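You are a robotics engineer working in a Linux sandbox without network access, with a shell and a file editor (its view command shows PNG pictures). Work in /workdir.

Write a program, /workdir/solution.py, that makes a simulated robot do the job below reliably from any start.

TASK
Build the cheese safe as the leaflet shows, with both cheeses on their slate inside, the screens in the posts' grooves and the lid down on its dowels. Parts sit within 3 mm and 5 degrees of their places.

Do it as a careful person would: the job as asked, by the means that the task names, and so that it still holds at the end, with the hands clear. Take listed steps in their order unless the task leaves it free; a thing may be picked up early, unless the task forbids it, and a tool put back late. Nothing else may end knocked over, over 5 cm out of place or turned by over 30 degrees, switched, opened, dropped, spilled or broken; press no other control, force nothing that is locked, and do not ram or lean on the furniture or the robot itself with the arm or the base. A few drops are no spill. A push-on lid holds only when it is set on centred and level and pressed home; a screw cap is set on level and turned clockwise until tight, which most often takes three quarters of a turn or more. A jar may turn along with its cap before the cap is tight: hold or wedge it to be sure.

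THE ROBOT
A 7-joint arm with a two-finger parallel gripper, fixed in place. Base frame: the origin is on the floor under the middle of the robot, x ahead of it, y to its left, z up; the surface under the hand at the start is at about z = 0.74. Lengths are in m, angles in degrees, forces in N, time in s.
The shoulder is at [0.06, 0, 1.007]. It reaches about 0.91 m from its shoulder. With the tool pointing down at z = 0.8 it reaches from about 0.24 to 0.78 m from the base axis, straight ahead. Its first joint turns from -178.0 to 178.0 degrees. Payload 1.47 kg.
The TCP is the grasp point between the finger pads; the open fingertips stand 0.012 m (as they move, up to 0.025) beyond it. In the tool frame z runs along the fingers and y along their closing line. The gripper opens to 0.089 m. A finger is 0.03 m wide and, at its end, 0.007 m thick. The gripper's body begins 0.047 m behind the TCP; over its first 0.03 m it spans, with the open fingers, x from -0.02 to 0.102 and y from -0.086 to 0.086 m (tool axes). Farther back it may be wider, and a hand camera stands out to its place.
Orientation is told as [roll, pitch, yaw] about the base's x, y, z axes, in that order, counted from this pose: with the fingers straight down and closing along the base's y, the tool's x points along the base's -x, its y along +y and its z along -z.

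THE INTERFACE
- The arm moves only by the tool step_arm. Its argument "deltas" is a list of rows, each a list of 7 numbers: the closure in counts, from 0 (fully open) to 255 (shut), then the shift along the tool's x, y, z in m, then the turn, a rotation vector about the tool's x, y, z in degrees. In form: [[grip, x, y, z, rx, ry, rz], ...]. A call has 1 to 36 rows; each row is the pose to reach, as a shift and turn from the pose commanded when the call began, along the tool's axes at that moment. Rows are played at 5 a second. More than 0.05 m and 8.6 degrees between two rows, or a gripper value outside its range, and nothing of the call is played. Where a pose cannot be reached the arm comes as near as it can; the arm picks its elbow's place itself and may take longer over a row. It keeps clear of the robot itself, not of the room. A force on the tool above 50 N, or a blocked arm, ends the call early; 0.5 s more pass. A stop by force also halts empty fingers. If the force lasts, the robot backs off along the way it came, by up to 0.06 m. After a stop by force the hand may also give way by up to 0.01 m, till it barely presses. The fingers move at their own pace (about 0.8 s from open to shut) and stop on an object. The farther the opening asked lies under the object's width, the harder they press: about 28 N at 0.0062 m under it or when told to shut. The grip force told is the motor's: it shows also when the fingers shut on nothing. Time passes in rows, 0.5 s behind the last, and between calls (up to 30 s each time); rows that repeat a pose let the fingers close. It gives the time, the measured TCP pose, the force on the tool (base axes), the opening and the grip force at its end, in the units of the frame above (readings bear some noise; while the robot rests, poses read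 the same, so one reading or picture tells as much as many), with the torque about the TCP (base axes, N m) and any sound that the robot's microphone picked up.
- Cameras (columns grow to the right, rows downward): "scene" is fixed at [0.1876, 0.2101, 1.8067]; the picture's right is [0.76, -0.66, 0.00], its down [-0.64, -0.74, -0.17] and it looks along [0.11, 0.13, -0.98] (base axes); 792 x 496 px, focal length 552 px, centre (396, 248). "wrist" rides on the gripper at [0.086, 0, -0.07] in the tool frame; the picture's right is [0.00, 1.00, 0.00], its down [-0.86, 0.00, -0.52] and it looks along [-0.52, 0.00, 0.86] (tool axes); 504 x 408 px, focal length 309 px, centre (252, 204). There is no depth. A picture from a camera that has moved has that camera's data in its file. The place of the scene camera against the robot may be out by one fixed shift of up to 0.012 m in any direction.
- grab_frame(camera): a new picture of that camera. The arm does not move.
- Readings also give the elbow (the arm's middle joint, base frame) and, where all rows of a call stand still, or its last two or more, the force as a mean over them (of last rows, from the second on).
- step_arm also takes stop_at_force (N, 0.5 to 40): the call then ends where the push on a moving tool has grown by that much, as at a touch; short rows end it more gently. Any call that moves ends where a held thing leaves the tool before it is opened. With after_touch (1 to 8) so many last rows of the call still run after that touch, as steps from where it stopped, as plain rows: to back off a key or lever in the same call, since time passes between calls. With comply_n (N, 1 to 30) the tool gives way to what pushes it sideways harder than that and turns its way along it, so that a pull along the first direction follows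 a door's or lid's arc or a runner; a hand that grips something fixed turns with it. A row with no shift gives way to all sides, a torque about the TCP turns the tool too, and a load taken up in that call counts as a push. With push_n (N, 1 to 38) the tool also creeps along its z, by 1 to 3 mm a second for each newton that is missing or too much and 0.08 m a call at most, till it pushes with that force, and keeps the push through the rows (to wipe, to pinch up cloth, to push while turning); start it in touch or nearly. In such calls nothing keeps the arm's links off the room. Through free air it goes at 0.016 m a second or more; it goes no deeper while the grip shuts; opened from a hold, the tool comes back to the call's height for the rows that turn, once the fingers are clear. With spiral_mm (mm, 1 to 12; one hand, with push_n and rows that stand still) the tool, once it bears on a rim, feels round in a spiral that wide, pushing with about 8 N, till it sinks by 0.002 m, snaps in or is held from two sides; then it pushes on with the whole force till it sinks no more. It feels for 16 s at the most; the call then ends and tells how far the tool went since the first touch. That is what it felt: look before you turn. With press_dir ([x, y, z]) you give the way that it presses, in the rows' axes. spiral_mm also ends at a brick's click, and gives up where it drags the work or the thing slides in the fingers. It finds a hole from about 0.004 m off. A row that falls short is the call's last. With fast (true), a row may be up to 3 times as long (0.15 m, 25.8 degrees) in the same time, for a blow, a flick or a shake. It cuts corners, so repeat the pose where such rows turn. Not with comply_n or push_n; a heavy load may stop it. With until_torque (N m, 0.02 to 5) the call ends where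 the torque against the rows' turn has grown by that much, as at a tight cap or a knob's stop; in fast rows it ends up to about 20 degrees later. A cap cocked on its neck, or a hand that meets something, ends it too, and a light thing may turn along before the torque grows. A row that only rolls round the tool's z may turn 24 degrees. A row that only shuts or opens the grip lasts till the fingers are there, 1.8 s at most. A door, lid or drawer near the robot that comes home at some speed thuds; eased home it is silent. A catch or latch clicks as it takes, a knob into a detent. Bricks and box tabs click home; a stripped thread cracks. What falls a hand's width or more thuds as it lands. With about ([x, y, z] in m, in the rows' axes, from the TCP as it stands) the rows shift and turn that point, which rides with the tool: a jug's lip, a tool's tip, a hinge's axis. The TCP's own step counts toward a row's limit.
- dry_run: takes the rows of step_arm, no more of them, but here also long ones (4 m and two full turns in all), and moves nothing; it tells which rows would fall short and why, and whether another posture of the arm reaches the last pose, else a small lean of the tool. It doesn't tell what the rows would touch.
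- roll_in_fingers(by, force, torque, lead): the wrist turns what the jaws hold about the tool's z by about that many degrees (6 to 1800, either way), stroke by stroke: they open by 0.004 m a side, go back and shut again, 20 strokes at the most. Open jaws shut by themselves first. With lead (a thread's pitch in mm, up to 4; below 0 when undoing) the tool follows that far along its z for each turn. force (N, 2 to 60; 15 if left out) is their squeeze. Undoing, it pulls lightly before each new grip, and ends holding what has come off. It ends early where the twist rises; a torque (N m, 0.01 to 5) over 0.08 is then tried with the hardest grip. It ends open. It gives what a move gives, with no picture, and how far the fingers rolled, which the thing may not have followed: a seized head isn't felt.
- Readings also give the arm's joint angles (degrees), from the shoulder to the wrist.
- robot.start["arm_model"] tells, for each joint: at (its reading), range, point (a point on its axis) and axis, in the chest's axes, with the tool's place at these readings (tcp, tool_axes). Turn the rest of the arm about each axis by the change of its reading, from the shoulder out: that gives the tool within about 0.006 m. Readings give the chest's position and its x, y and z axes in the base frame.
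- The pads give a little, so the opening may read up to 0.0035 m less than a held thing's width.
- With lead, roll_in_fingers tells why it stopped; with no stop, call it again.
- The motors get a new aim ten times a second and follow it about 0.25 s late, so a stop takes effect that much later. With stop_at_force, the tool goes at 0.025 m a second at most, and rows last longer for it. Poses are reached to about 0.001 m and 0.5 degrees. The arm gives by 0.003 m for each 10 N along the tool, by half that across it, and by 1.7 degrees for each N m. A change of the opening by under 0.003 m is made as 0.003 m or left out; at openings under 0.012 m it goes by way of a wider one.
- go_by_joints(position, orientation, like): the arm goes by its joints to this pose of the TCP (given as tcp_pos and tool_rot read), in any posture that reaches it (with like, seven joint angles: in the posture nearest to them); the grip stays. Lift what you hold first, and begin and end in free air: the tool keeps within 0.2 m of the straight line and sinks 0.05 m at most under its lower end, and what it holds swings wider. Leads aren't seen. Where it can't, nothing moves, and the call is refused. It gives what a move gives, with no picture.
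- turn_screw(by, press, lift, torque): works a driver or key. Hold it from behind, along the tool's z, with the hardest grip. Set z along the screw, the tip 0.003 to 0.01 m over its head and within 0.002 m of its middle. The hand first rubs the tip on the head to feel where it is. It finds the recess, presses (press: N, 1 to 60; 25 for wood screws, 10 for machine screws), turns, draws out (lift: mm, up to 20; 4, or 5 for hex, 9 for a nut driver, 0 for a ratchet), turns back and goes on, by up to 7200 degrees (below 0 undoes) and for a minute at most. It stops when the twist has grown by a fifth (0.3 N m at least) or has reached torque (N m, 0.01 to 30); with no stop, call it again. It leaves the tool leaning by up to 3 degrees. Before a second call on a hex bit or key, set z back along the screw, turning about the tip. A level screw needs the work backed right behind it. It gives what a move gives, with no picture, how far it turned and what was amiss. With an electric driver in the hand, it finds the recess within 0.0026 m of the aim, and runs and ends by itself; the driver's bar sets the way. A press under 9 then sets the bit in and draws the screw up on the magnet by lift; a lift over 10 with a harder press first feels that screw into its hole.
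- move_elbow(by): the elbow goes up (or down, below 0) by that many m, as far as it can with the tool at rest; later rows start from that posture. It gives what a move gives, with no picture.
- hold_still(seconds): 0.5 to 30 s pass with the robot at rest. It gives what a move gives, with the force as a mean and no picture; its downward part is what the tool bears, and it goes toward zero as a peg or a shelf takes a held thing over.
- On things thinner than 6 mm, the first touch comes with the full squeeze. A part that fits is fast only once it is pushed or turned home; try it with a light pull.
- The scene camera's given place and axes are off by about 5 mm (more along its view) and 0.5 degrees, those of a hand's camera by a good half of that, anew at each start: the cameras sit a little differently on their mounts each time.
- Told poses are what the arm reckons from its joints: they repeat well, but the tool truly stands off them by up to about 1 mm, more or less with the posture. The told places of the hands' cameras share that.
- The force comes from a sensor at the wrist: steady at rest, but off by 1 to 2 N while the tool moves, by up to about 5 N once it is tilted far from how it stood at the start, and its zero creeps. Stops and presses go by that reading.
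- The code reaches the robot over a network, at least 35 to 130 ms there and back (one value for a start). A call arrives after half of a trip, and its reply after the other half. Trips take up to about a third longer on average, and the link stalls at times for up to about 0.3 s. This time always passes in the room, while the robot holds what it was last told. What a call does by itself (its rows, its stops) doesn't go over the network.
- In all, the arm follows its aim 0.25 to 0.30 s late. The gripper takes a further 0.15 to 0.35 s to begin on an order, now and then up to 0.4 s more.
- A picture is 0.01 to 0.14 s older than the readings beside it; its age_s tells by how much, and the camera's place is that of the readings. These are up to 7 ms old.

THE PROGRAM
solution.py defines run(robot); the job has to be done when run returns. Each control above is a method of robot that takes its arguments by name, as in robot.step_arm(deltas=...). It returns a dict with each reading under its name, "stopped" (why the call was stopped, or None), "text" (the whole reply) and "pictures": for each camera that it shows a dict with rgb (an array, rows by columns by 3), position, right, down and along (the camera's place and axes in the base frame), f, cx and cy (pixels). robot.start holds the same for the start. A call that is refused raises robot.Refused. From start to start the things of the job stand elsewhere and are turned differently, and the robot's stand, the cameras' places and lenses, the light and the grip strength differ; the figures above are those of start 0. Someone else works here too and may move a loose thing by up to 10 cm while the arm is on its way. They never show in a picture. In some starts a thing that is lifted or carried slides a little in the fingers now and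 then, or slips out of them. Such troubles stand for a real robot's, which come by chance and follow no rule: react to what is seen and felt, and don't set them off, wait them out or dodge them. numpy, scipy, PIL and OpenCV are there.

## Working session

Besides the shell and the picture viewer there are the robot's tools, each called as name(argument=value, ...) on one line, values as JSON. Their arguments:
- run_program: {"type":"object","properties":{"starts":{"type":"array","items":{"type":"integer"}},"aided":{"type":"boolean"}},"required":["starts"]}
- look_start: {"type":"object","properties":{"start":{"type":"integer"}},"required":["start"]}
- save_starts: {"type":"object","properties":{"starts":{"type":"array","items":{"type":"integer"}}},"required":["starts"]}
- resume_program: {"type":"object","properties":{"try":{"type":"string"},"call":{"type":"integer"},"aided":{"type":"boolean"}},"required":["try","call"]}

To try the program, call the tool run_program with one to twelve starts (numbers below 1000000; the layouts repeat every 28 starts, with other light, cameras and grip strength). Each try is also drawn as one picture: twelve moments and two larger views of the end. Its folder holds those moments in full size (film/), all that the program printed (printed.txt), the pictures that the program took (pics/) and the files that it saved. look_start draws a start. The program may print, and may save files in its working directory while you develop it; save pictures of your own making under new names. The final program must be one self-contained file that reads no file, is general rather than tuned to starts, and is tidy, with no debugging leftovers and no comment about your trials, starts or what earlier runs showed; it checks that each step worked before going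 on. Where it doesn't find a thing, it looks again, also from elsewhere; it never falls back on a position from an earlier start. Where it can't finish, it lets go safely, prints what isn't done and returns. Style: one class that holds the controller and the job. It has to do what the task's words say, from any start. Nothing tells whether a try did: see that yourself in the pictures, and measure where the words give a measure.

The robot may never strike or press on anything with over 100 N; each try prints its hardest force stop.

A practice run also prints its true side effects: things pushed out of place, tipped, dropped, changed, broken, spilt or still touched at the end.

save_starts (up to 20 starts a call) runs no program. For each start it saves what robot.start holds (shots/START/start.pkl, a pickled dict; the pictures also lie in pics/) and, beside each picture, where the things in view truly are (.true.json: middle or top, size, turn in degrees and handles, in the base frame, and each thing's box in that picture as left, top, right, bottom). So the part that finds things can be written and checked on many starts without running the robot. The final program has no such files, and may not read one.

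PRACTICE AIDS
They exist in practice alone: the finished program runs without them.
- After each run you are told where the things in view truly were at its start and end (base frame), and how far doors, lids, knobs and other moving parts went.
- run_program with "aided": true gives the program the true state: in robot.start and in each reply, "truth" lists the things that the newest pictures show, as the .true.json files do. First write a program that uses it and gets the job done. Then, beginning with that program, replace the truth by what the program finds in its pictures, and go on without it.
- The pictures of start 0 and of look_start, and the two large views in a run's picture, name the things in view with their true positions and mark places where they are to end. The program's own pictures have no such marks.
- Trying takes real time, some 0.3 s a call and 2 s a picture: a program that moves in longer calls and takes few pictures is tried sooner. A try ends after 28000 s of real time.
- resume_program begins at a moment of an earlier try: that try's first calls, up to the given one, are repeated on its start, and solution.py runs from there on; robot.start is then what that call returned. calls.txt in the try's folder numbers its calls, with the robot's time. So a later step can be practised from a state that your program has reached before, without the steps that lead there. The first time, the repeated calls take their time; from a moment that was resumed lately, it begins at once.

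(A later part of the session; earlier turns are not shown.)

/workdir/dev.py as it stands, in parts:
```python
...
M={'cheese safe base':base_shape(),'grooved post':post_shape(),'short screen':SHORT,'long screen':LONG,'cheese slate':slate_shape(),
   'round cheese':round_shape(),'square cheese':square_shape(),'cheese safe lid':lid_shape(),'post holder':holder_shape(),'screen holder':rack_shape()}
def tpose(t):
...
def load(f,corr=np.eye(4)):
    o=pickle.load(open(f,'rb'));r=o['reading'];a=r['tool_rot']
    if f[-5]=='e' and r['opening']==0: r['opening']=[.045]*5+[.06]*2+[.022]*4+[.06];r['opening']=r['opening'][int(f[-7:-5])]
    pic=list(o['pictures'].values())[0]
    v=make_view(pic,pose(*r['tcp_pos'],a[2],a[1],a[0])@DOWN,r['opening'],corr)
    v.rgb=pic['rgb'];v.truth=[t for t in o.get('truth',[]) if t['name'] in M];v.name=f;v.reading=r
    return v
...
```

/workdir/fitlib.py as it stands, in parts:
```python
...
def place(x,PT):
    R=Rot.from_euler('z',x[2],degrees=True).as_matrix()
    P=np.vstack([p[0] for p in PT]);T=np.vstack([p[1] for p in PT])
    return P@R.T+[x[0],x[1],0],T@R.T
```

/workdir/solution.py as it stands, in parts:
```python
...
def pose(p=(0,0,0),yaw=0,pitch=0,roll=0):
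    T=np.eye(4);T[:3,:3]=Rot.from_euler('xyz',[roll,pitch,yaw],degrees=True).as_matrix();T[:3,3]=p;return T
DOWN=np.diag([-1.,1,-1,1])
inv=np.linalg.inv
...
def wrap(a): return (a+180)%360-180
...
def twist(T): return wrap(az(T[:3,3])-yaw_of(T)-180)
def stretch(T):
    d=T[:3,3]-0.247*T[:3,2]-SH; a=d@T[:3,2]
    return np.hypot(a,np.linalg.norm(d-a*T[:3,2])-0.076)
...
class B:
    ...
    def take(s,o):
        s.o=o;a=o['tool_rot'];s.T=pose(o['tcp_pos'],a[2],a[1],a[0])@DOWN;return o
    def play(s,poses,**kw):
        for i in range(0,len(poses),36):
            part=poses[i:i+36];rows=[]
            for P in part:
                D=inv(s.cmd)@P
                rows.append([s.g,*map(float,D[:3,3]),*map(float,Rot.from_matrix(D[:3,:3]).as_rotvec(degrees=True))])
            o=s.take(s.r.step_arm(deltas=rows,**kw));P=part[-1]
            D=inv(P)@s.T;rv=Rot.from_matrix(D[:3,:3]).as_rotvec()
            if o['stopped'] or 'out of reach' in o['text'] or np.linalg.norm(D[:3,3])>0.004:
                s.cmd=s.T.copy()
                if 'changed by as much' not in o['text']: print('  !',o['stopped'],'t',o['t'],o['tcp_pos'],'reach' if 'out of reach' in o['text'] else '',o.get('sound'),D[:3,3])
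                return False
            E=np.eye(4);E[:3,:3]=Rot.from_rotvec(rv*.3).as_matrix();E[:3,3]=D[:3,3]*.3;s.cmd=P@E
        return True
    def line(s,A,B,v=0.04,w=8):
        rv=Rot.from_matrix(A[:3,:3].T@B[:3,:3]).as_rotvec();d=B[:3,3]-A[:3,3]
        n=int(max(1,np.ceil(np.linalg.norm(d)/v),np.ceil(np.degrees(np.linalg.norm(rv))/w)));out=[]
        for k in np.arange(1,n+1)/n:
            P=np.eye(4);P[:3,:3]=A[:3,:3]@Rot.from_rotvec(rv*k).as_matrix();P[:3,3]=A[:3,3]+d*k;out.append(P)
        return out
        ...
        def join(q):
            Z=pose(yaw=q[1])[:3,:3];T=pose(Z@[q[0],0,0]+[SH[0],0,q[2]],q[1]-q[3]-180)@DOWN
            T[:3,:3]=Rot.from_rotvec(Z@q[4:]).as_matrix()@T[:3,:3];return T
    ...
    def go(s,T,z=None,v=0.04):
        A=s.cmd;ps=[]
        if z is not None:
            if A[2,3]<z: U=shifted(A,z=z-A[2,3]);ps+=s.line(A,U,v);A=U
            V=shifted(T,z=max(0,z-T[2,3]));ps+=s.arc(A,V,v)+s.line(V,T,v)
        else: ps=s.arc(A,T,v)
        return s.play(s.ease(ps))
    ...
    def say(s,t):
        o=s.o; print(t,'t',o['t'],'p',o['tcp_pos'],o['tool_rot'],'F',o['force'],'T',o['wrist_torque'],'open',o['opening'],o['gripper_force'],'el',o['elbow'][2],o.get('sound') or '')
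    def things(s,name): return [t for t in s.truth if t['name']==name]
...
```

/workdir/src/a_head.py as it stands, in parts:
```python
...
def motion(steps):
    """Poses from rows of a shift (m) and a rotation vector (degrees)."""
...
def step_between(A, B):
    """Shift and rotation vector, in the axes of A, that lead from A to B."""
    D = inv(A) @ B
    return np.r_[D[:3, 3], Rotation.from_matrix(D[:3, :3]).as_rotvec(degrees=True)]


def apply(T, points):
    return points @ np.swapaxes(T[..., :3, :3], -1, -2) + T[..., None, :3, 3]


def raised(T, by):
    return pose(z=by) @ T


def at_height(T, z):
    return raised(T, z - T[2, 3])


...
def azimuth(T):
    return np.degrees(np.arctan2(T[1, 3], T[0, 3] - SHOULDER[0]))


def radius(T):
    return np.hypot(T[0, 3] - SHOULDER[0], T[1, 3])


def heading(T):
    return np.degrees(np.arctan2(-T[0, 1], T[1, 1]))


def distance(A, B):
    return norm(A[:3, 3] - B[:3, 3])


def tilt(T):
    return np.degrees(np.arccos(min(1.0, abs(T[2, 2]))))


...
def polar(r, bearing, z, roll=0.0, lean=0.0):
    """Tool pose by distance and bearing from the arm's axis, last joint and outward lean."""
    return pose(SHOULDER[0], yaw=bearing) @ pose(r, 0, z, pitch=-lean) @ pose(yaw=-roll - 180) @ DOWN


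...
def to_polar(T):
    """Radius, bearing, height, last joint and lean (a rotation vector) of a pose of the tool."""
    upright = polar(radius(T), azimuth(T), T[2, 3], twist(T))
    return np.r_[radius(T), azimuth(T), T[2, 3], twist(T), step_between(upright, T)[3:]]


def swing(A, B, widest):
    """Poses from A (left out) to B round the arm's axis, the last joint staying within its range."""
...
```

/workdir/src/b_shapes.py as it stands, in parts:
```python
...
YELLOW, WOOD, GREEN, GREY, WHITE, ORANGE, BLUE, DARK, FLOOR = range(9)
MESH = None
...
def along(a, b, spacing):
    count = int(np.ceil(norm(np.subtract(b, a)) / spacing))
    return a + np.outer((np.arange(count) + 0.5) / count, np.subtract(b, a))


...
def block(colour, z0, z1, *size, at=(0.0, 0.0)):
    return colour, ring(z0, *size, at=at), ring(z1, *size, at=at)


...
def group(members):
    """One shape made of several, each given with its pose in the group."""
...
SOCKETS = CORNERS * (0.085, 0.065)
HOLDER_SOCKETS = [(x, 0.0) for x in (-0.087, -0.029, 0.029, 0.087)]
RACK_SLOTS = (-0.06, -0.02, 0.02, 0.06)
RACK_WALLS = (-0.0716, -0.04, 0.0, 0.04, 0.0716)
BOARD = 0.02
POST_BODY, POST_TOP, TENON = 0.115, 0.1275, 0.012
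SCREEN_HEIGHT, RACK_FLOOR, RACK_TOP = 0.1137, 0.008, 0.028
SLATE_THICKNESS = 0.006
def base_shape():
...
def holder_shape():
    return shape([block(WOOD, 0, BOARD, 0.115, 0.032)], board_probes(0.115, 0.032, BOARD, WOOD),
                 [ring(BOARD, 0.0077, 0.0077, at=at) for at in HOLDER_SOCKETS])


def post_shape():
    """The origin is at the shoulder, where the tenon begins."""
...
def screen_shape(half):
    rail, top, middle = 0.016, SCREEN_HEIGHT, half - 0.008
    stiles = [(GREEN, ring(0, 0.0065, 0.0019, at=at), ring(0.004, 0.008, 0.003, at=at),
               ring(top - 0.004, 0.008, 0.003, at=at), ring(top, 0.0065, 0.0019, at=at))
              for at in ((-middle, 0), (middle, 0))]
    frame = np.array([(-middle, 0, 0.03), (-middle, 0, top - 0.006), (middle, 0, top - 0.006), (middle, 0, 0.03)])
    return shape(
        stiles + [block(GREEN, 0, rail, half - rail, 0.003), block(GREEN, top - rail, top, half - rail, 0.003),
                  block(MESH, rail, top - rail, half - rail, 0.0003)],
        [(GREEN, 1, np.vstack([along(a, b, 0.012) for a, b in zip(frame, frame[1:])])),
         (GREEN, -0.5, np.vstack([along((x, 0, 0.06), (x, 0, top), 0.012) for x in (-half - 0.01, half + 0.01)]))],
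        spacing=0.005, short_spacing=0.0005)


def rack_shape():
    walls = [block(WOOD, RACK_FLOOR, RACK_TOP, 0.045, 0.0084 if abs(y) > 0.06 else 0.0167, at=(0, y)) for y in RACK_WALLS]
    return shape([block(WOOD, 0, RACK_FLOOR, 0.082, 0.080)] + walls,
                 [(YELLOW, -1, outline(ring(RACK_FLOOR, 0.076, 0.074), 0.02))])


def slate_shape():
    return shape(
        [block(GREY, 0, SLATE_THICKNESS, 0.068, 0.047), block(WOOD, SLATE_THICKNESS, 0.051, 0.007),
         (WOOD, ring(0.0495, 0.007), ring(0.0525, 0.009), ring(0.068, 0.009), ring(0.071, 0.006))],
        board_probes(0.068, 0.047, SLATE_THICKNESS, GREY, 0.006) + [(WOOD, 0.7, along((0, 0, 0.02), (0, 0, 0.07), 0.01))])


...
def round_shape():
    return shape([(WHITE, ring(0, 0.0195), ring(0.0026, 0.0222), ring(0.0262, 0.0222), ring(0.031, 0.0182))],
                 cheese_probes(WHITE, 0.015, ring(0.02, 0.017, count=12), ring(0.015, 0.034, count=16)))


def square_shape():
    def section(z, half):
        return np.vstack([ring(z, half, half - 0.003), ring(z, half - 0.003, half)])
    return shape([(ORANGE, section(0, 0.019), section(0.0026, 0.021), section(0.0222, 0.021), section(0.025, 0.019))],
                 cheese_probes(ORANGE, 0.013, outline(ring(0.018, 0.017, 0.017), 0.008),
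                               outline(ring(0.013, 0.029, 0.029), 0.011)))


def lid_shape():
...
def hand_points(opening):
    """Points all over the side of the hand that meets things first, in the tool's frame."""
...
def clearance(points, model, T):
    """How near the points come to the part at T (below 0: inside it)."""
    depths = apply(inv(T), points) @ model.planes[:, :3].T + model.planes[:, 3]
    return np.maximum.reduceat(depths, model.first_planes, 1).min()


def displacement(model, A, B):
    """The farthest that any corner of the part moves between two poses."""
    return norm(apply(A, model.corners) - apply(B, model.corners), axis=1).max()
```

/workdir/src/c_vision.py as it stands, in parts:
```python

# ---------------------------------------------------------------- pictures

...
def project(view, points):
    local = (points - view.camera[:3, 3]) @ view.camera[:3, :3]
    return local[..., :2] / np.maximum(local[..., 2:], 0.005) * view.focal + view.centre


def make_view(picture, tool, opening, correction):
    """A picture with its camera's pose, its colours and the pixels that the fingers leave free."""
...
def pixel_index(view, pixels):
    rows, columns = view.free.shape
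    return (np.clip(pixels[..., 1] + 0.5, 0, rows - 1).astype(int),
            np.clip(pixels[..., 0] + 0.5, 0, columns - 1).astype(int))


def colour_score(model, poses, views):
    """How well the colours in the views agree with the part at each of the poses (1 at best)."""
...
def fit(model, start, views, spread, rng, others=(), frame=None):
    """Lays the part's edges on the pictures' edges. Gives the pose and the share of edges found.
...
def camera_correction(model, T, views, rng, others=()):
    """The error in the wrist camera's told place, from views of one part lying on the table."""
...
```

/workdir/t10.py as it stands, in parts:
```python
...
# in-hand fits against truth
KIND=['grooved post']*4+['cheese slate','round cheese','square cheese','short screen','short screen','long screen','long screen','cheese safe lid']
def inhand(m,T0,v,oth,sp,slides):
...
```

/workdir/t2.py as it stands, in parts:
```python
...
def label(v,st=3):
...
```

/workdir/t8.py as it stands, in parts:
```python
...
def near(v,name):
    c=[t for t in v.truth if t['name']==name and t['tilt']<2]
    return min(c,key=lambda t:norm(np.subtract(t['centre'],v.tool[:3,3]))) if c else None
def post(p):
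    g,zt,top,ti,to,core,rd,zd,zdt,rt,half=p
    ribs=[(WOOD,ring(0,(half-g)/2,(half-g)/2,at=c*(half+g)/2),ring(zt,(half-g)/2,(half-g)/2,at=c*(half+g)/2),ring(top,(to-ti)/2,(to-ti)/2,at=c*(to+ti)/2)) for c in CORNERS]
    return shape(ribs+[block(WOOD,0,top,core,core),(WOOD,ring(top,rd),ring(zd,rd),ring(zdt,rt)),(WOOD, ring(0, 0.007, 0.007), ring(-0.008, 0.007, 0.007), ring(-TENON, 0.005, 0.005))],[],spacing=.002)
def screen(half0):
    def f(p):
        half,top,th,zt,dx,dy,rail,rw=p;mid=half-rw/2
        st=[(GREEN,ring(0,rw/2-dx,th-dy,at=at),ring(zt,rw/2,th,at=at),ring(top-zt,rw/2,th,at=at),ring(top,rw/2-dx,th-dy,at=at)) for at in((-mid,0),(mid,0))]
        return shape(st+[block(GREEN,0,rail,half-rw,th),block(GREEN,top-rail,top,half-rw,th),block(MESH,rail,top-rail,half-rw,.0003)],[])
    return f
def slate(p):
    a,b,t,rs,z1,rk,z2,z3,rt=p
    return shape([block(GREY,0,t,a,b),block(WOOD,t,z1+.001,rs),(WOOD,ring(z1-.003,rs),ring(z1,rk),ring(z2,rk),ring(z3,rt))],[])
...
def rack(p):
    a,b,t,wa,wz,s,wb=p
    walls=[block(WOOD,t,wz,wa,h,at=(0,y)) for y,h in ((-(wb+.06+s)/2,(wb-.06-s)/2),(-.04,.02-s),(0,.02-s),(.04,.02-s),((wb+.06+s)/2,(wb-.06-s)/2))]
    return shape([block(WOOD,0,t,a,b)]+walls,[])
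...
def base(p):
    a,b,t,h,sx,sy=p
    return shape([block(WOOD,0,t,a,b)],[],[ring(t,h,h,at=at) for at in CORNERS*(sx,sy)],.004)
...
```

View /workdir/v/m.jpg

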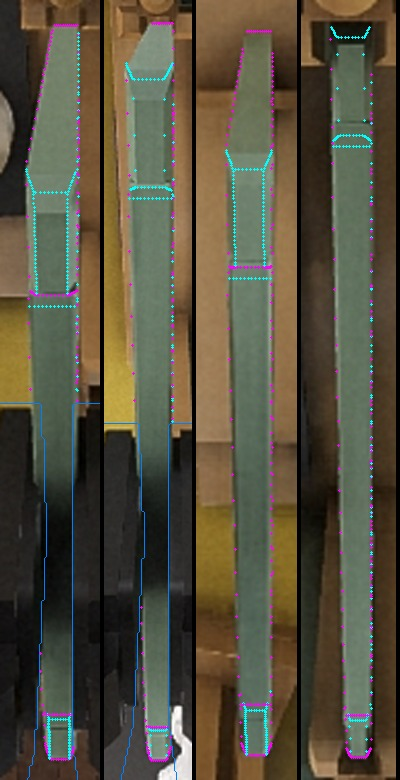

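```bash
cd /workdir && python - <<'EOF'
s=open('src/b_shapes.py').read()
s=s.replace('''stiles + [block(GREEN, 0, rail, half - rail, 0.003), block(GREEN, top - rail, top, half - rail, 0.003),
                  block(MESH, rail, top - rail, half - rail, 0.0003)],''','''stiles + [block(GREEN, 0, rail, half - 0.0145, 0.003), block(GREEN, top - rail, top, half - 0.0145, 0.003),
                  block(MESH, rail, top - rail, half - rail, 0.0003)],''').replace("= 0.1137,","= 0.1133,")
open('src/b_shapes.py','w').write(s)
EOF
cat > src/d_parts.py <<'EOF'

# ---------------------------------------------------------------- the kit

REACH = 0.643
SLIDE = 0.035
ON_TABLE = (0.003, 0.003, 0, 0, 0, 2)


def thing(name, model, carrier=None, place=None, play=ON_TABLE, **handling):
    """Something on the table.

    carrier, place: what it stands in, and where in that it starts.
    play: how far its pose may differ from the expected one, along and about its own axes.
    Parts also have these:
    grasps: poses of the tool in the part's frame, each with a cost.
    width, opening, squeeze: its size between the pads, and the openings to come with and to hold with.
    wobble: how far it may shift in the fingers, along and about the tool's axes.
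    seats: its equally good places in the base's frame.
    draw: the straight pull that frees it from where it stands.
    approach, entry: heights over its seat for the first and the last look.
    push: the force that seats it; snug: whether it goes into or onto something.
    """
    return SimpleNamespace(name=name, model=model, carrier=carrier, place=place, play=play, pose=None, **handling)


def grasps_from_above(height, turn, leans, lift=0.0):
    return [(pose(z=height + lift * abs(lean) / 20, yaw=yaw, pitch=lean) @ DOWN, abs(lean) / 10)
            for yaw in range(0, 360, turn) for lean in sorted({*leans, *(-a for a in leans)})]


def turned(x, y, z, turn, first=0):
    return [pose(x, y, z, yaw) for yaw in range(first, first + 360, turn)]


def make_posts(holder):
    model = post_shape()
    return [thing("post", model, holder, pose(*at, BOARD), (0.0015, 0.0015, 0.0003, 0.5, 0.5, 1),
                  grasps=grasps_from_above(0.091, 90, (0, 8, 16)), width=0.024, opening=0.042, squeeze=0,
                  wobble=(0.0015, 0.0007, 0.003, 0.3, 1, 0.7), seats=[], draw=0.02,
                  approach=0.02 + SLIDE, entry=0.017, push=8, snug=True) for at in HOLDER_SOCKETS]


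def make_slate():
    return thing("slate", slate_shape(), grasps=grasps_from_above(0.067, 90, (0, 15)), width=0.018, opening=0.045,
                 squeeze=0, wobble=(0.002, 0.001, 0.003, 0.7, 1.5, 3), seats=turned(0, 0, BOARD, 180), draw=0.02,
                 approach=POST_TOP + 0.02, entry=0.012, push=4, snug=False)


def make_cheese(name, model, width, x, turn):
    return thing(name, model, grasps=grasps_from_above(0.026, turn, (0, 12, 24), 0.003), width=width, opening=0.068,
                 squeeze=width - 0.0018, wobble=(0.002, 0.001, 0.003, 1, 1.5, 1), draw=0.02,
                 seats=turned(x, 0, BOARD + SLATE_THICKNESS, turn), approach=0.085, entry=0.012, push=3, snug=False)


def make_screen(name, model, rack, slot):
    return thing(name, model, rack, pose(0, slot, RACK_FLOOR), (0.003, 0.001, 0.0003, 0.7, 0.1, 0.5),
                 grasps=grasps_from_above(SCREEN_HEIGHT - 0.011, 180, (0, 12)), width=0.006, opening=0.022, squeeze=0,
                 wobble=(0.001, 0.0006, 0.003, 0.3, 0.5, 0.5), seats=[], draw=0.026,
                 approach=POST_TOP + 0.025, entry=POST_TOP + 0.005, push=10, snug=True)


def make_lid():
    return thing("lid", lid_shape(), grasps=grasps_from_above(0.045, 30, (0, 8, 16, 24, 32), 0.003), width=0.03,
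                 opening=0.06, squeeze=0, wobble=(0.002, 0.001, 0.003, 0.7, 1.5, 2), draw=0.02,
                 seats=turned(0, 0, BOARD + POST_BODY, 180), approach=0.02 + SLIDE, entry=0.017, push=12, snug=True)

EOF
cat > src/e_job.py <<'EOF'

class CheeseSafeBuilder:
    """Drives the arm and does the job. A step that goes wrong raises RuntimeError and is tried again."""

    def __init__(self, robot):
        self.robot = robot
        self.rng = np.random.default_rng(0)
        self.correction = np.eye(4)
        self.closure = 0
        self.held = self.in_hand = None
        self.note(robot.start)
        self.aim = self.tool

        self.base = thing("base", base_shape(), play=(0.0015, 0.0015, 0, 0, 0, 0.7))
        self.holder = thing("post holder", holder_shape())
        self.rack = thing("screen rack", rack_shape())
        self.posts = make_posts(self.holder)
        self.slate = make_slate()
        self.cheeses = [make_cheese("round cheese", round_shape(), 0.044, -0.038, 30),
                        make_cheese("square cheese", square_shape(), 0.042, 0.038, 90)]
        kinds = [("short screen", screen_shape(0.058))] * 2 + [("long screen", screen_shape(0.078))] * 2
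        self.screens = [make_screen(*kind, self.rack, slot) for kind, slot in zip(kinds, RACK_SLOTS)]
        self.lid = make_lid()
        self.parts = [*self.posts, self.slate, *self.cheeses, *self.screens, self.lid]
        self.things = [self.base, self.holder, self.rack, *self.parts]

    # ------------------------------------------------------------ arm

    def note(self, reply):
        self.reading = reply
        roll, pitch, yaw = reply["tool_rot"]
        self.tool = pose(*reply["tcp_pos"], yaw, pitch, roll) @ DOWN
        if self.held:
            self.held.pose = self.tool @ self.in_hand

    def play(self, poses, **options):
        """Sends the tool through the poses; tells whether it got to the last one."""
        for first in range(0, len(poses), 20):
            batch = poses[first:first + 20]
            rows = [[self.closure, *map(float, step_between(self.aim, T))] for T in batch]
            self.note(self.robot.step_arm(deltas=rows, **options))
            miss = step_between(batch[-1], self.tool)
            if self.reading["stopped"] or "out of reach" in self.reading["text"] or norm(miss[:3]) > 0.004:
                self.aim = self.tool
                return False
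            self.aim = batch[-1] @ motion(0.3 * miss)
        return True

    def reachable(self, T):
        """The pose, leaned outward about the held part's foot as far as the arm's reach demands."""
        pivot = pose(*(T @ self.in_hand if self.held else T)[:3, 3], azimuth(T))
        for lean in np.arange(0, 45, 0.25):
            leaned = pivot @ pose(pitch=-lean) @ inv(pivot) @ T
            if stretch(leaned) < REACH:
                break
        return leaned

    def within_reach(self, poses):
        eased = [self.aim]
        for T in poses:
            eased += line(eased[-1], self.reachable(T), 0.048)
        return eased[1:]

    def follow(self, poses):
        """A move through free air, ending at rest."""
        if not self.play(self.within_reach(poses + poses[-1:])):
            raise RuntimeError(f"the arm was stopped ({self.reading['stopped'] or 'out of reach'})")

    def move(self, T, pace=0.03):
        self.follow(line(self.aim, T, pace))

    def feel(self, T, force):
        """A slow move that ends at a touch; tells whether it got all the way."""
        return self.play(self.within_reach(line(self.aim, T, 0.01)), stop_at_force=force)

    def safe_height(self, T):
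        """The height at which the tool, turned as in T, and its load pass over everything."""
        top = max([apply(t.pose, t.model.corners)[:, 2].max() for t in self.others(self.held)] + [TABLE + 0.15])
        if self.held:
            return top + SLIDE + max(0.025, T[2, 3] - apply(T @ self.in_hand, self.held.model.corners)[:, 2].min())
        return top + 0.05

    def travel(self, goal):
        """Up, round and down to the goal, or straight there if it is close by."""
        step = step_between(self.aim, goal)
        if norm((goal - self.aim)[:2, 3]) < 0.012 and norm(step[3:]) < 10:
            return self.move(goal)
        height = max(self.safe_height(self.aim), self.safe_height(goal))
        up, over = (at_height(T, max(height, T[2, 3])) for T in (self.aim, goal))
        self.follow(line(self.aim, up, 0.025) + swing(up, over, 0.63) + line(over, goal, 0.03))

    def unwind(self, T):
        """Goes to a pose high over the table by the joints, ending with the elbow up."""
        angles = Rotation.from_matrix((T @ DOWN)[:3, :3]).as_euler("xyz", degrees=True)
        self.note(self.robot.go_by_joints(position=T[:3, 3].tolist(), orientation=angles.tolist(),
                                          like=[float(azimuth(T)), 10, 0, 90, 0, 80, float(twist(T))]))
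        self.aim = self.tool

    def set_opening(self, opening):
        """The fingers go to this opening during the next move."""
        self.closure = int(np.clip(round(255 * (1 - opening / FULL_OPENING)), 0, 255))

    def grip(self, opening):
        self.set_opening(opening)
        self.play([self.aim])

    def holding(self):
        """Whether the part is still between the fingers."""
        if self.held and (abs(self.reading["opening"] - self.held.width) > 0.004 or self.reading["gripper_force"] < 1):
            self.held = None
        return self.held is not None

    # ------------------------------------------------------------ eyes

    def look(self):
        picture = self.robot.grab_frame(camera="wrist")["pictures"]["wrist"]
        return make_view(picture, self.tool, self.reading["opening"], self.correction)

    def members(self, carrier):
        return [t for t in self.things if t.carrier is carrier]

    def others(self, *left_out):
        return [t for t in self.things if t.pose is not None and not any(t is u for u in left_out)]

    def shape_of(self, item):
        """The shape to look for, and the things in it: holder and rack go together with what they hold."""
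        members = [] if item is self.base else self.members(item)
        places = [m.place if item.pose is None else inv(item.pose) @ m.pose for m in members]
        return group([(item.model, np.eye(4)), *zip((m.model for m in members), places)]), [item, *members]

    def settle(self, item, T):
        """Takes T as the item's pose; what stands in it goes along."""
        for member in self.members(item):
            member.pose = T @ (member.place if item.pose is None else inv(item.pose) @ member.pose)
        item.pose = T

    def match(self, item, starts, views, spread, axes=None):
        """The best edge fit of the item from any of the starting poses, and the share of edges found."""
        model, own = self.shape_of(item)
        others = [(t.model, t.pose) for t in self.others(*own) if distance(t.pose, starts[0]) < 0.3]
        return max((fit(model, T, views, spread, self.rng, others, axes) for T in starts), key=lambda f: f[1])

    def confirm(self, item, views):
        """Whether the item is seen about where it was; its pose is brought up to date."""
        T, share = self.match(item, [item.pose], views, item.play)
        if share < 0.5 or colour_score(item.model, T[None], views)[0] < 0.5:
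            return False
        self.settle(item, T)
        return True

    def discover(self, item, views, near=None):
        """Looks for an item that rests on the table: all over it, or within a hand's length of a pose."""
        model, _ = self.shape_of(item)
        if near is None:
            T, score = search(model, pose(0.3, 0.3, TABLE), views, (0.55, 0.55, 0, 0, 0, 180), self.rng, 80000)
        else:
            T, score = search(model, pose(*near[:2, 3], TABLE), views, (0.13, 0.13, 0, 0, 0, 180), self.rng, 12000)
        T, share = self.match(item, [T, T @ pose(yaw=20), T @ pose(yaw=-20)], views, (0.005, 0.005, 0, 0, 0, 4))
        if score < 0.75 or share < 0.4:
            return False
        if item.pose is not None and item is self.base and abs(wrap(heading(T) - heading(item.pose))) > 90:
            T = T @ pose(yaw=180)
        item.carrier = None
        self.settle(item, T)
        return True

    def overhead(self, r, bearing):
        """A view straight down from high over the table."""
        self.travel(polar(np.clip(r - 0.04, 0.36, 0.6), bearing, 1.11, lean=28))
        return self.look()

    def sweep(self, r=0.55, bearings=(90, 58, 26, -6)):
        return [self.overhead(r, bearing) for bearing in bearings]

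    def find(self, item):
        """Looks for an item from over its last place, then over the whole table from two distances."""
        if item.pose is not None:
            views = [self.overhead(radius(item.pose), azimuth(item.pose))]
            if self.discover(item, views, item.pose):
                return
        for r, bearings in ((0.48, (-25, 5, 35, 65, 95)), (0.64, (105, 80, 55, 30, 5, -20))):
            if self.discover(item, self.sweep(r, bearings)):
                return
        raise LookupError(f"the {item.name} is nowhere to be seen")

    def survey(self):
        """Finds the base, corrects the camera's place on it, and then finds the rest."""
        self.set_opening(FULL_OPENING)
        self.unwind(polar(0.51, 90, 1.11, lean=28))
        views = self.sweep()
        if not self.discover(self.base, views):
            self.find(self.base)
        views += self.calibrate(views)
        for item in (self.holder, self.rack, self.slate, *self.cheeses, self.lid):
            if not self.discover(item, views[:4]):
                self.find(item)

    def calibrate(self, earlier):
        """Views the base from three sides, for the camera's true place and for the side with the label."""
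        views = []
        for yaws, out, height in (((90, 70, 110), 0.07, 0.97), ((0, 180), 0.04, 0.93), ((-90, -70, -110), 0.07, 0.97)):
            choices = [at_height(self.base.pose, height) @ pose(yaw=yaw) @ pose(out, yaw=180) @ DOWN for yaw in yaws]
            self.travel(min(choices, key=lambda T: max(abs(twist(T)), 160)))
            views.append(self.look())
        self.correction, self.base.pose, used = camera_correction(self.base.model, self.base.pose, earlier + views, self.rng)
        if used < 3:
            raise LookupError("the base isn't seen clearly")
        for view in earlier + views:
            view.camera = view.told @ self.correction
        self.base.pose = max((self.base.pose @ pose(yaw=yaw) for yaw in (0, 180)),
                             key=lambda T: label_score(T, earlier + views))
        return views

    def sight(self, part, view):
        """Whether the view shows a part that isn't held, where it was or nearby."""
        if part.carrier and not self.confirm(part.carrier, [view]) and part.carrier is not self.base:
            return self.discover(part.carrier, [view], part.carrier.pose) and self.confirm(part, [view])
        return self.confirm(part, [view])

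    def sight_held(self, slides):
        """Measures how the part sits in the fingers, and where the base is."""
        if not self.holding():
            raise RuntimeError("it slipped out")
        part, view = self.held, self.look()
        T, share = self.match(part, [raised(part.pose, -s) for s in slides], [view], part.wobble, view.tool)
        if share > 0.5:
            part.pose, self.in_hand = T, inv(view.tool) @ T
        if part is not self.lid:
            self.confirm(self.base, [view])
        return share > 0.5

    # ------------------------------------------------------------ handling

    def effort(self, tool, part, rise):
        """How awkward a pose of the tool is: for the arm's reach, for its last joint, and for lack of room."""
        cost = 500 * max(0.0, stretch(raised(tool, rise)) - REACH) + (twist(tool) / 180) ** 2
        cost += max(0.0, abs(twist(tool)) - 160)
        points = apply(tool, hand_points(part.opening))
        for other in self.others(part):
            if distance(other.pose, tool) < 0.3:
                cost += 4 * max(0.0, 1 - clearance(points, other.model, other.pose) / 0.008) ** 2
        return cost

    def best_seat(self, part, grasp):
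        return min(((self.effort(self.base.pose @ seat @ grasp, part, part.entry / 2), k)
                    for k, seat in enumerate(part.seats)))

    def choose_grasp(self, part):
        """The grasp that suits both taking the part and putting it in its place."""
        options = sorted(((cost + self.effort(part.pose @ grasp, part, 0.01) + norm(step_between(self.aim, part.pose @ grasp)[3:]) / 400, k)
                          for k, (grasp, cost) in enumerate(part.grasps)))
        best = min(options[:10], key=lambda o: o[0] + self.best_seat(part, part.grasps[o[1]][0])[0])
        return part.grasps[best[1]][0]

    def approach(self, part):
        """Brings the open hand over the part and follows it until it is seen to stay; gives the grasp."""
        self.set_opening(part.opening)
        for _ in range(8):
            before, grasp = part.pose, self.choose_grasp(part)
            self.travel(raised(part.pose @ grasp, 0.07))
            if not self.sight(part, self.look()):
                self.recover(part)
            elif distance(before, part.pose) < 0.008:
                return grasp
        raise RuntimeError("it doesn't stay in view")

    def recover(self, part):
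        self.find(part)

    def take(self, part):
        """Grips the part and draws it from where it stands."""
        grasp = self.approach(part)
        if part.carrier is self.rack and stretch(part.pose @ grasp) > REACH + 0.008:
            grasp = self.bring_nearer(part)
        else:
            before = part.pose
            self.move(raised(part.pose @ grasp, 0.055))
            if not self.feel(part.pose @ grasp, 5) and distance(self.tool, part.pose @ grasp) > 0.004:
                raise RuntimeError("the fingers met something")
            if part.carrier is None and not (self.sight(part, self.look()) and distance(before, part.pose) < 0.003):
                raise RuntimeError("it has moved")
        self.close_on(part, part.pose)
        if not self.feel(raised(self.aim, part.draw), 15) and self.holding():
            self.feel(raised(self.aim, part.draw), 25)
        part.carrier = None
        if not self.holding():
            raise RuntimeError("it slipped out")

    def close_on(self, part, T):
        self.in_hand = inv(self.tool) @ T
        self.grip(part.squeeze)
        self.held = part
        if not self.holding():
            raise RuntimeError("the fingers didn't get it")

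    def bring_nearer(self, screen):
        """Pinches a screen that is out of upright reach, stands it on a nearer wall of the rack, and
        slides the fingers down over it."""
        upright = min((grasp for grasp, cost in screen.grasps if cost == 0), key=lambda g: abs(twist(screen.pose @ g)))
        top = screen.pose @ pose(z=SCREEN_HEIGHT) @ pose(*-upright[:3, 3]) @ upright
        pinches = [top @ pose(roll=side * lean) @ pose(z=-0.018) for lean in range(35) for side in (1, -1)]
        pinch = next((T for T in pinches if stretch(raised(T, 0.03)) < REACH), None)
        stands = [self.rack.pose @ pose(0, y, RACK_TOP, heading(inv(self.rack.pose) @ screen.pose)) for y in RACK_WALLS]
        stands = [T for T in stands if stretch(T @ upright) < REACH - 0.004]
        if pinch is None or not stands:
            raise LookupError(f"the {screen.name} is out of reach")
        stand = min(stands, key=lambda T: distance(T, screen.pose))
        self.move(raised(pinch, 0.03))
        if not self.feel(pinch, 5) and distance(self.tool, pinch) > 0.003:
            raise RuntimeError("the fingers met something")
        self.close_on(screen, pinch @ pose(z=0.018) @ DOWN @ pose(z=-SCREEN_HEIGHT))
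        self.move(raised(pinch, 0.03), 0.005)
        screen.carrier = None
        hold = stand @ upright @ pose(z=-0.029)
        self.move(raised(hold, 0.012), 0.012)
        self.feel(raised(hold, -0.005), 3)
        if not self.holding():
            raise RuntimeError("it slipped out")
        self.held, screen.pose = None, stand
        self.grip(0.013)
        self.move(stand @ upright, 0.01)
        return upright

    def put(self, part):
        """Carries the held part to its seat, lines it up by sight, seats it and lets go."""
        seat = part.seats[self.best_seat(part, inv(self.in_hand))[1]]

        def tool_at(height):
            return raised(self.base.pose @ seat, height) @ inv(self.in_hand)

        self.travel(tool_at(part.approach))
        if not self.sight_held(np.arange(-0.003, SLIDE + 0.01, 0.005)):
            raise RuntimeError("it isn't seen in the fingers")
        self.move(tool_at(max(part.entry, part.approach - SLIDE / 2)), 0.015)
        for _ in range(3):
            if not self.feel(tool_at(part.entry), 5):
                self.move(raised(self.aim, 0.01))
            self.sight_held(np.arange(0, SLIDE, 0.005))
            if displacement(part.model, part.pose, self.reachable(tool_at(part.entry)) @ self.in_hand) < 0.001:
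                break
        self.move(tool_at(part.entry), 0.01)
        self.feel(tool_at(-0.006), part.push)
        if part.snug and self.tool[2, 3] - tool_at(0)[2, 3] > 0.002:
            self.work_in(part, tool_at)
        if not self.holding():
            raise RuntimeError("it slipped out")
        if self.tool[2, 3] - tool_at(0)[2, 3] > 0.005:
            self.move(tool_at(part.approach), 0.01)
            raise RuntimeError("it doesn't go home")
        self.let_go(part)
        return seat

    def work_in(self, part, tool_at):
        """The part stopped short of its seat: feels round for the way in, and presses."""
        self.sight_held(np.arange(0, SLIDE, 0.005))
        if self.tool[2, 3] - tool_at(0)[2, 3] > 0.002:
            down = (-self.aim[2, :3]).tolist()
            self.play([self.aim] * 2, push_n=part.push + 6, spiral_mm=3, press_dir=down)
            self.aim = self.tool
            self.feel(tool_at(-0.006), part.push)

    def let_go(self, part):
        self.held = None
        self.grip(part.opening)
        self.move(raised(self.aim, 0.07), 0.015)

    def check(self, part, seat):
        """Whether the part, let go of, is seen to sit in its place."""
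        view = self.look()
        self.confirm(self.base, [view])
        target = self.base.pose @ seat
        spread = (0.002, 0.002, 0.002, 0.7, 0.7, 1) if part.snug else (0.002, 0.002, 0, 0, 0, 2)
        part.pose, share = self.match(part, [target, raised(target, 0.005)] if part.snug else [target], [view], spread)
        off = step_between(target, part.pose)
        part.carrier = self.base
        return share > 0.5 and norm(off[:3]) < 0.0022 and norm(off[3:]) < 3

    def install(self, part):
        """Takes and places a part until it is seen in its place."""
        for _ in range(8):
            try:
                if not self.holding():
                    self.take(part)
                if self.check(part, self.put(part)):
                    return
            except RuntimeError as mishap:
                print(f"{part.name}: {mishap}; trying again")
                if not self.holding():
                    self.let_go(part)
        raise LookupError(f"the {part.name} won't go into its place")

    # ------------------------------------------------------------ the job

    def assign_seats(self):
        """Posts and screens each get a place of their own; the far ones are filled first."""
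        def far_first(places):
            return sorted(places, key=lambda seats: -radius(self.base.pose @ seats[0]))
        self.posts.sort(key=lambda post: distance(post.pose, self.base.pose))
        self.parts[:4] = self.posts
        corners = far_first([turned(*at, BOARD, 90) for at in SOCKETS])
        ends = far_first([turned(x, 0, BOARD, 180, 90) for x in (-0.085, 0.085)])
        sides = far_first([turned(0, y, BOARD, 180) for y in (-0.065, 0.065)])
        for part, seats in zip(self.posts + self.screens, corners + ends + sides):
            part.seats = seats

    def stand_down(self):
        """Sets down what is still held, and takes the hand up clear of the work."""
        if self.holding():
            self.feel(raised(self.aim, -0.2), 4)
            self.let_go(self.held)
        self.move(at_height(self.aim, max(self.aim[2, 3], 1.03)))

    def run(self):
        left = self.parts
        try:
            self.survey()
            self.assign_seats()
            while left:
                self.install(left[0])
                left = left[1:]
        except (LookupError, RuntimeError, self.robot.Refused) as trouble:
            print(f"Stopped: {trouble}.")
        try:
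            self.stand_down()
        except (RuntimeError, self.robot.Refused) as trouble:
            print(f"The hand may not be clear: {trouble}.")
        print("Not in place: " + ", ".join(part.name for part in left) if left else "The cheese safe is built.")


def run(robot):
    CheeseSafeBuilder(robot).run()
EOF
cat >> src/c_vision.py <<'EOF'

def label_score(T, views):
    """How blue the middle of the front face looks, for the base at T."""
    points = apply(T, np.vstack([along((-0.03, -0.088, z), (0.03, -0.088, z), 0.003) for z in (0.007, 0.013)]))
    scores = [-9.0]
    for view in views:
        towards = view.camera[:3, 3] - points.mean(0)
        index = pixel_index(view, project(view, points))
        if -T[:3, 1] @ towards > 0.12 * norm(towards) and view.free[index].all():
            scores.append(np.mean(view.tones[index] @ (-1, 0, 1)))
    return max(scores)

EOF
cat > src/z_dev.py <<'EOF'


# ======== development only
import builtins, pickle, time, traceback
np.set_printoptions(precision=2, suppress=True, linewidth=200)
_LOG = open('log.txt', 'w')
def log(*a): builtins.print(*a, file=_LOG, flush=True)
def print(*a): log('PRINT', *a); builtins.print(*a)
K = CheeseSafeBuilder
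NAMES = {'base': 'cheese safe base', 'post holder': 'post holder', 'screen rack': 'screen holder', 'post': 'grooved post', 'slate': 'cheese slate', 'lid': 'cheese safe lid'}
S = SimpleNamespace(n=0, truth=[], calls=0)
def _mm(d): return np.r_[d[:3] * 1000, d[3:]].round(1)
def _truth(item, T):
    c = [t for t in S.truth if t['name'] == NAMES.get(item.name, item.name)]
    if not c: return ''
    mid = apply(T, ((item.model.corners.min(0) + item.model.corners.max(0)) / 2)[None])[0]
    t = min(c, key=lambda t: norm(mid - t['centre']))
    return f"| vs truth {((mid - t['centre']) * 1000).round(1)} yaw {wrap(heading(T) - t['yaw'], 90):.1f} tilt {t['tilt']}"
def _wrap(name, after=None, before=None):
    f = getattr(K, name)
    def g(self, *a, **k):
        if before: before(self, *a, **k)
        r = f(self, *a, **k)
        if after: after(self, r, *a, **k)
        return r
    setattr(K, name, g)
def _look(self):
    o = self.robot.grab_frame(camera='wrist'); S.truth = o.get('truth', []); S.n += 1; S.calls += 1
    pic = o['pictures']['wrist']
    pickle.dump(dict(pictures={'wrist': {k: v for k, v in pic.items() if k != 'rgb'}}, truth=S.truth, corr=self.correction, held=self.held.name if self.held else None,
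                     reading={k: v for k, v in self.reading.items() if k != 'pictures'}, things=[(t.name, t.pose) for t in self.things]), open(f'L{S.n:03d}.pkl', 'wb'))
    cv2.imwrite(f'L{S.n:03d}.png', pic['rgb'][..., ::-1])
    log(f'  look {S.n} call {S.calls} t={self.reading["t"]} z={self.tool[2,3]:.3f} r={radius(self.tool):.3f} tw={twist(self.tool):.0f} tilt={tilt(self.tool):.0f} J3={self.reading["joint angles"][2]:.0f} open={self.reading["opening"]} gf={self.reading["gripper_force"]}')
    return make_view(pic, self.tool, self.reading['opening'], self.correction)
K.look = _look
def _note(self, r, reply):
    if reply is not self.robot.start: S.calls += 1
    if reply.get('sound'): log('  SOUND', reply['sound'], 't', reply['t'])
_wrap('note', _note)
def _play(self, r, poses, **k):
    if not r or k.get('push_n'):
        log('  stop', self.reading['stopped'], k, 'short', _mm(step_between(self.tool, poses[-1])), 'F', self.reading['force'], 'open', self.reading['opening'], 't', self.reading['t'], 'call', S.calls)
        if k.get('push_n') or not self.reading['stopped']: log('     ', self.reading['text'][:300].replace('\n', ' '))
_wrap('play', _play)
_wrap('match', lambda s, r, item, starts, *a: log(f'    match {item.name} q={r[1]:.2f} moved', _mm(step_between(starts[0], r[0])), _truth(item, r[0])))
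_wrap('confirm', lambda s, r, item, views: r or log('    NOT confirmed', item.name, colour_score(item.model, item.pose[None], views)))
_wrap('discover', lambda s, r, item, *a: log('    discover', item.name, r, None if item.pose is None else (item.pose[:3, 3].round(3).tolist(), round(heading(item.pose)))))
_search = search
def search(*a):
    r = _search(*a); log(f'    search {r[1]:.2f}'); return r
_wrap('calibrate', lambda s, r, e: log('  correction', _mm(step_between(np.eye(4), s.correction)), 'base yaw', round(heading(s.base.pose), 1), 'label', [round(float(label_score(s.base.pose @ pose(yaw=y), e + r)), 2) for y in (0, 180)]))
_wrap('install', None, lambda s, p: log('==', p.name, 't', s.reading['t'], 'call', S.calls))
_wrap('choose_grasp', lambda s, g, p: log(f'  grasp tilt {tilt(g):.0f} effort {s.effort(p.pose @ g, p, .01):.2f} seat {s.best_seat(p, g)[0]:.2f} stretch {stretch(p.pose @ g):.3f}'))
_wrap('grip', lambda s, r, w: log(f'  grip {w:.4f} ->', s.reading['opening'], s.reading['gripper_force'], 'F', s.reading['force']))
_wrap('let_go', None, lambda s, p: log('  let go; in base', _mm(step_between(s.base.pose, p.pose))[:3]))
_wrap('check', lambda s, r, p, seat: log('  CHECK', p.name, r, _mm(step_between(s.base.pose @ seat, p.pose))))
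for _n in ('bring_nearer', 'work_in', 'recover', 'find'): _wrap(_n, None, lambda s, p, *a, _n=_n: log('  >>', _n, p.name))
def run(robot):
    try: CheeseSafeBuilder(robot).run()
    except Exception: log(traceback.format_exc()); raise
EOF
cat > build.sh <<'EOF'
#!/bin/bash
cd /workdir; cat src/[a-e]_*.py > final.py
if [ "$1" = final ]; then cp final.py solution.py; else cat final.py src/z_dev.py > solution.py; fi
python -c "import ast;ast.parse(open('solution.py').read())" && wc -l final.py
EOF
chmod +x build.sh; ./build.sh; python - <<'EOF'
import pickle,types,time
exec(open('/workdir/final.py').read())
st=pickle.load(open('/workdir/shots/0/start.pkl','rb'))
t=time.time();j=CheeseSafeBuilder(types.SimpleNamespace(start=st));print(time.time()-t,len(hand_points(.04)))
T=polar(.5,30,1.0,40,20);print(twist(T),tilt(T),T[:3,2],to_polar(T))
j.base.pose=pose(.4,.4,TABLE,30);j.lid.pose=pose(.7,.2,TABLE,10);j.slate.pose=pose(.5,.1,TABLE);t=time.time();g=j.choose_grasp(j.lid);print(time.time()-t,tilt(g))
EOF
```

```text
1062 final.py
0.12125229835510254 366
38.25562841798234 20.00000000000001 [ 0.29619813  0.17101007 -0.93969262] [ 0.5        30.          1.         38.25562842 12.62153276 15.51539741
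  1.72662276]
0.13160181045532227 0.0
```

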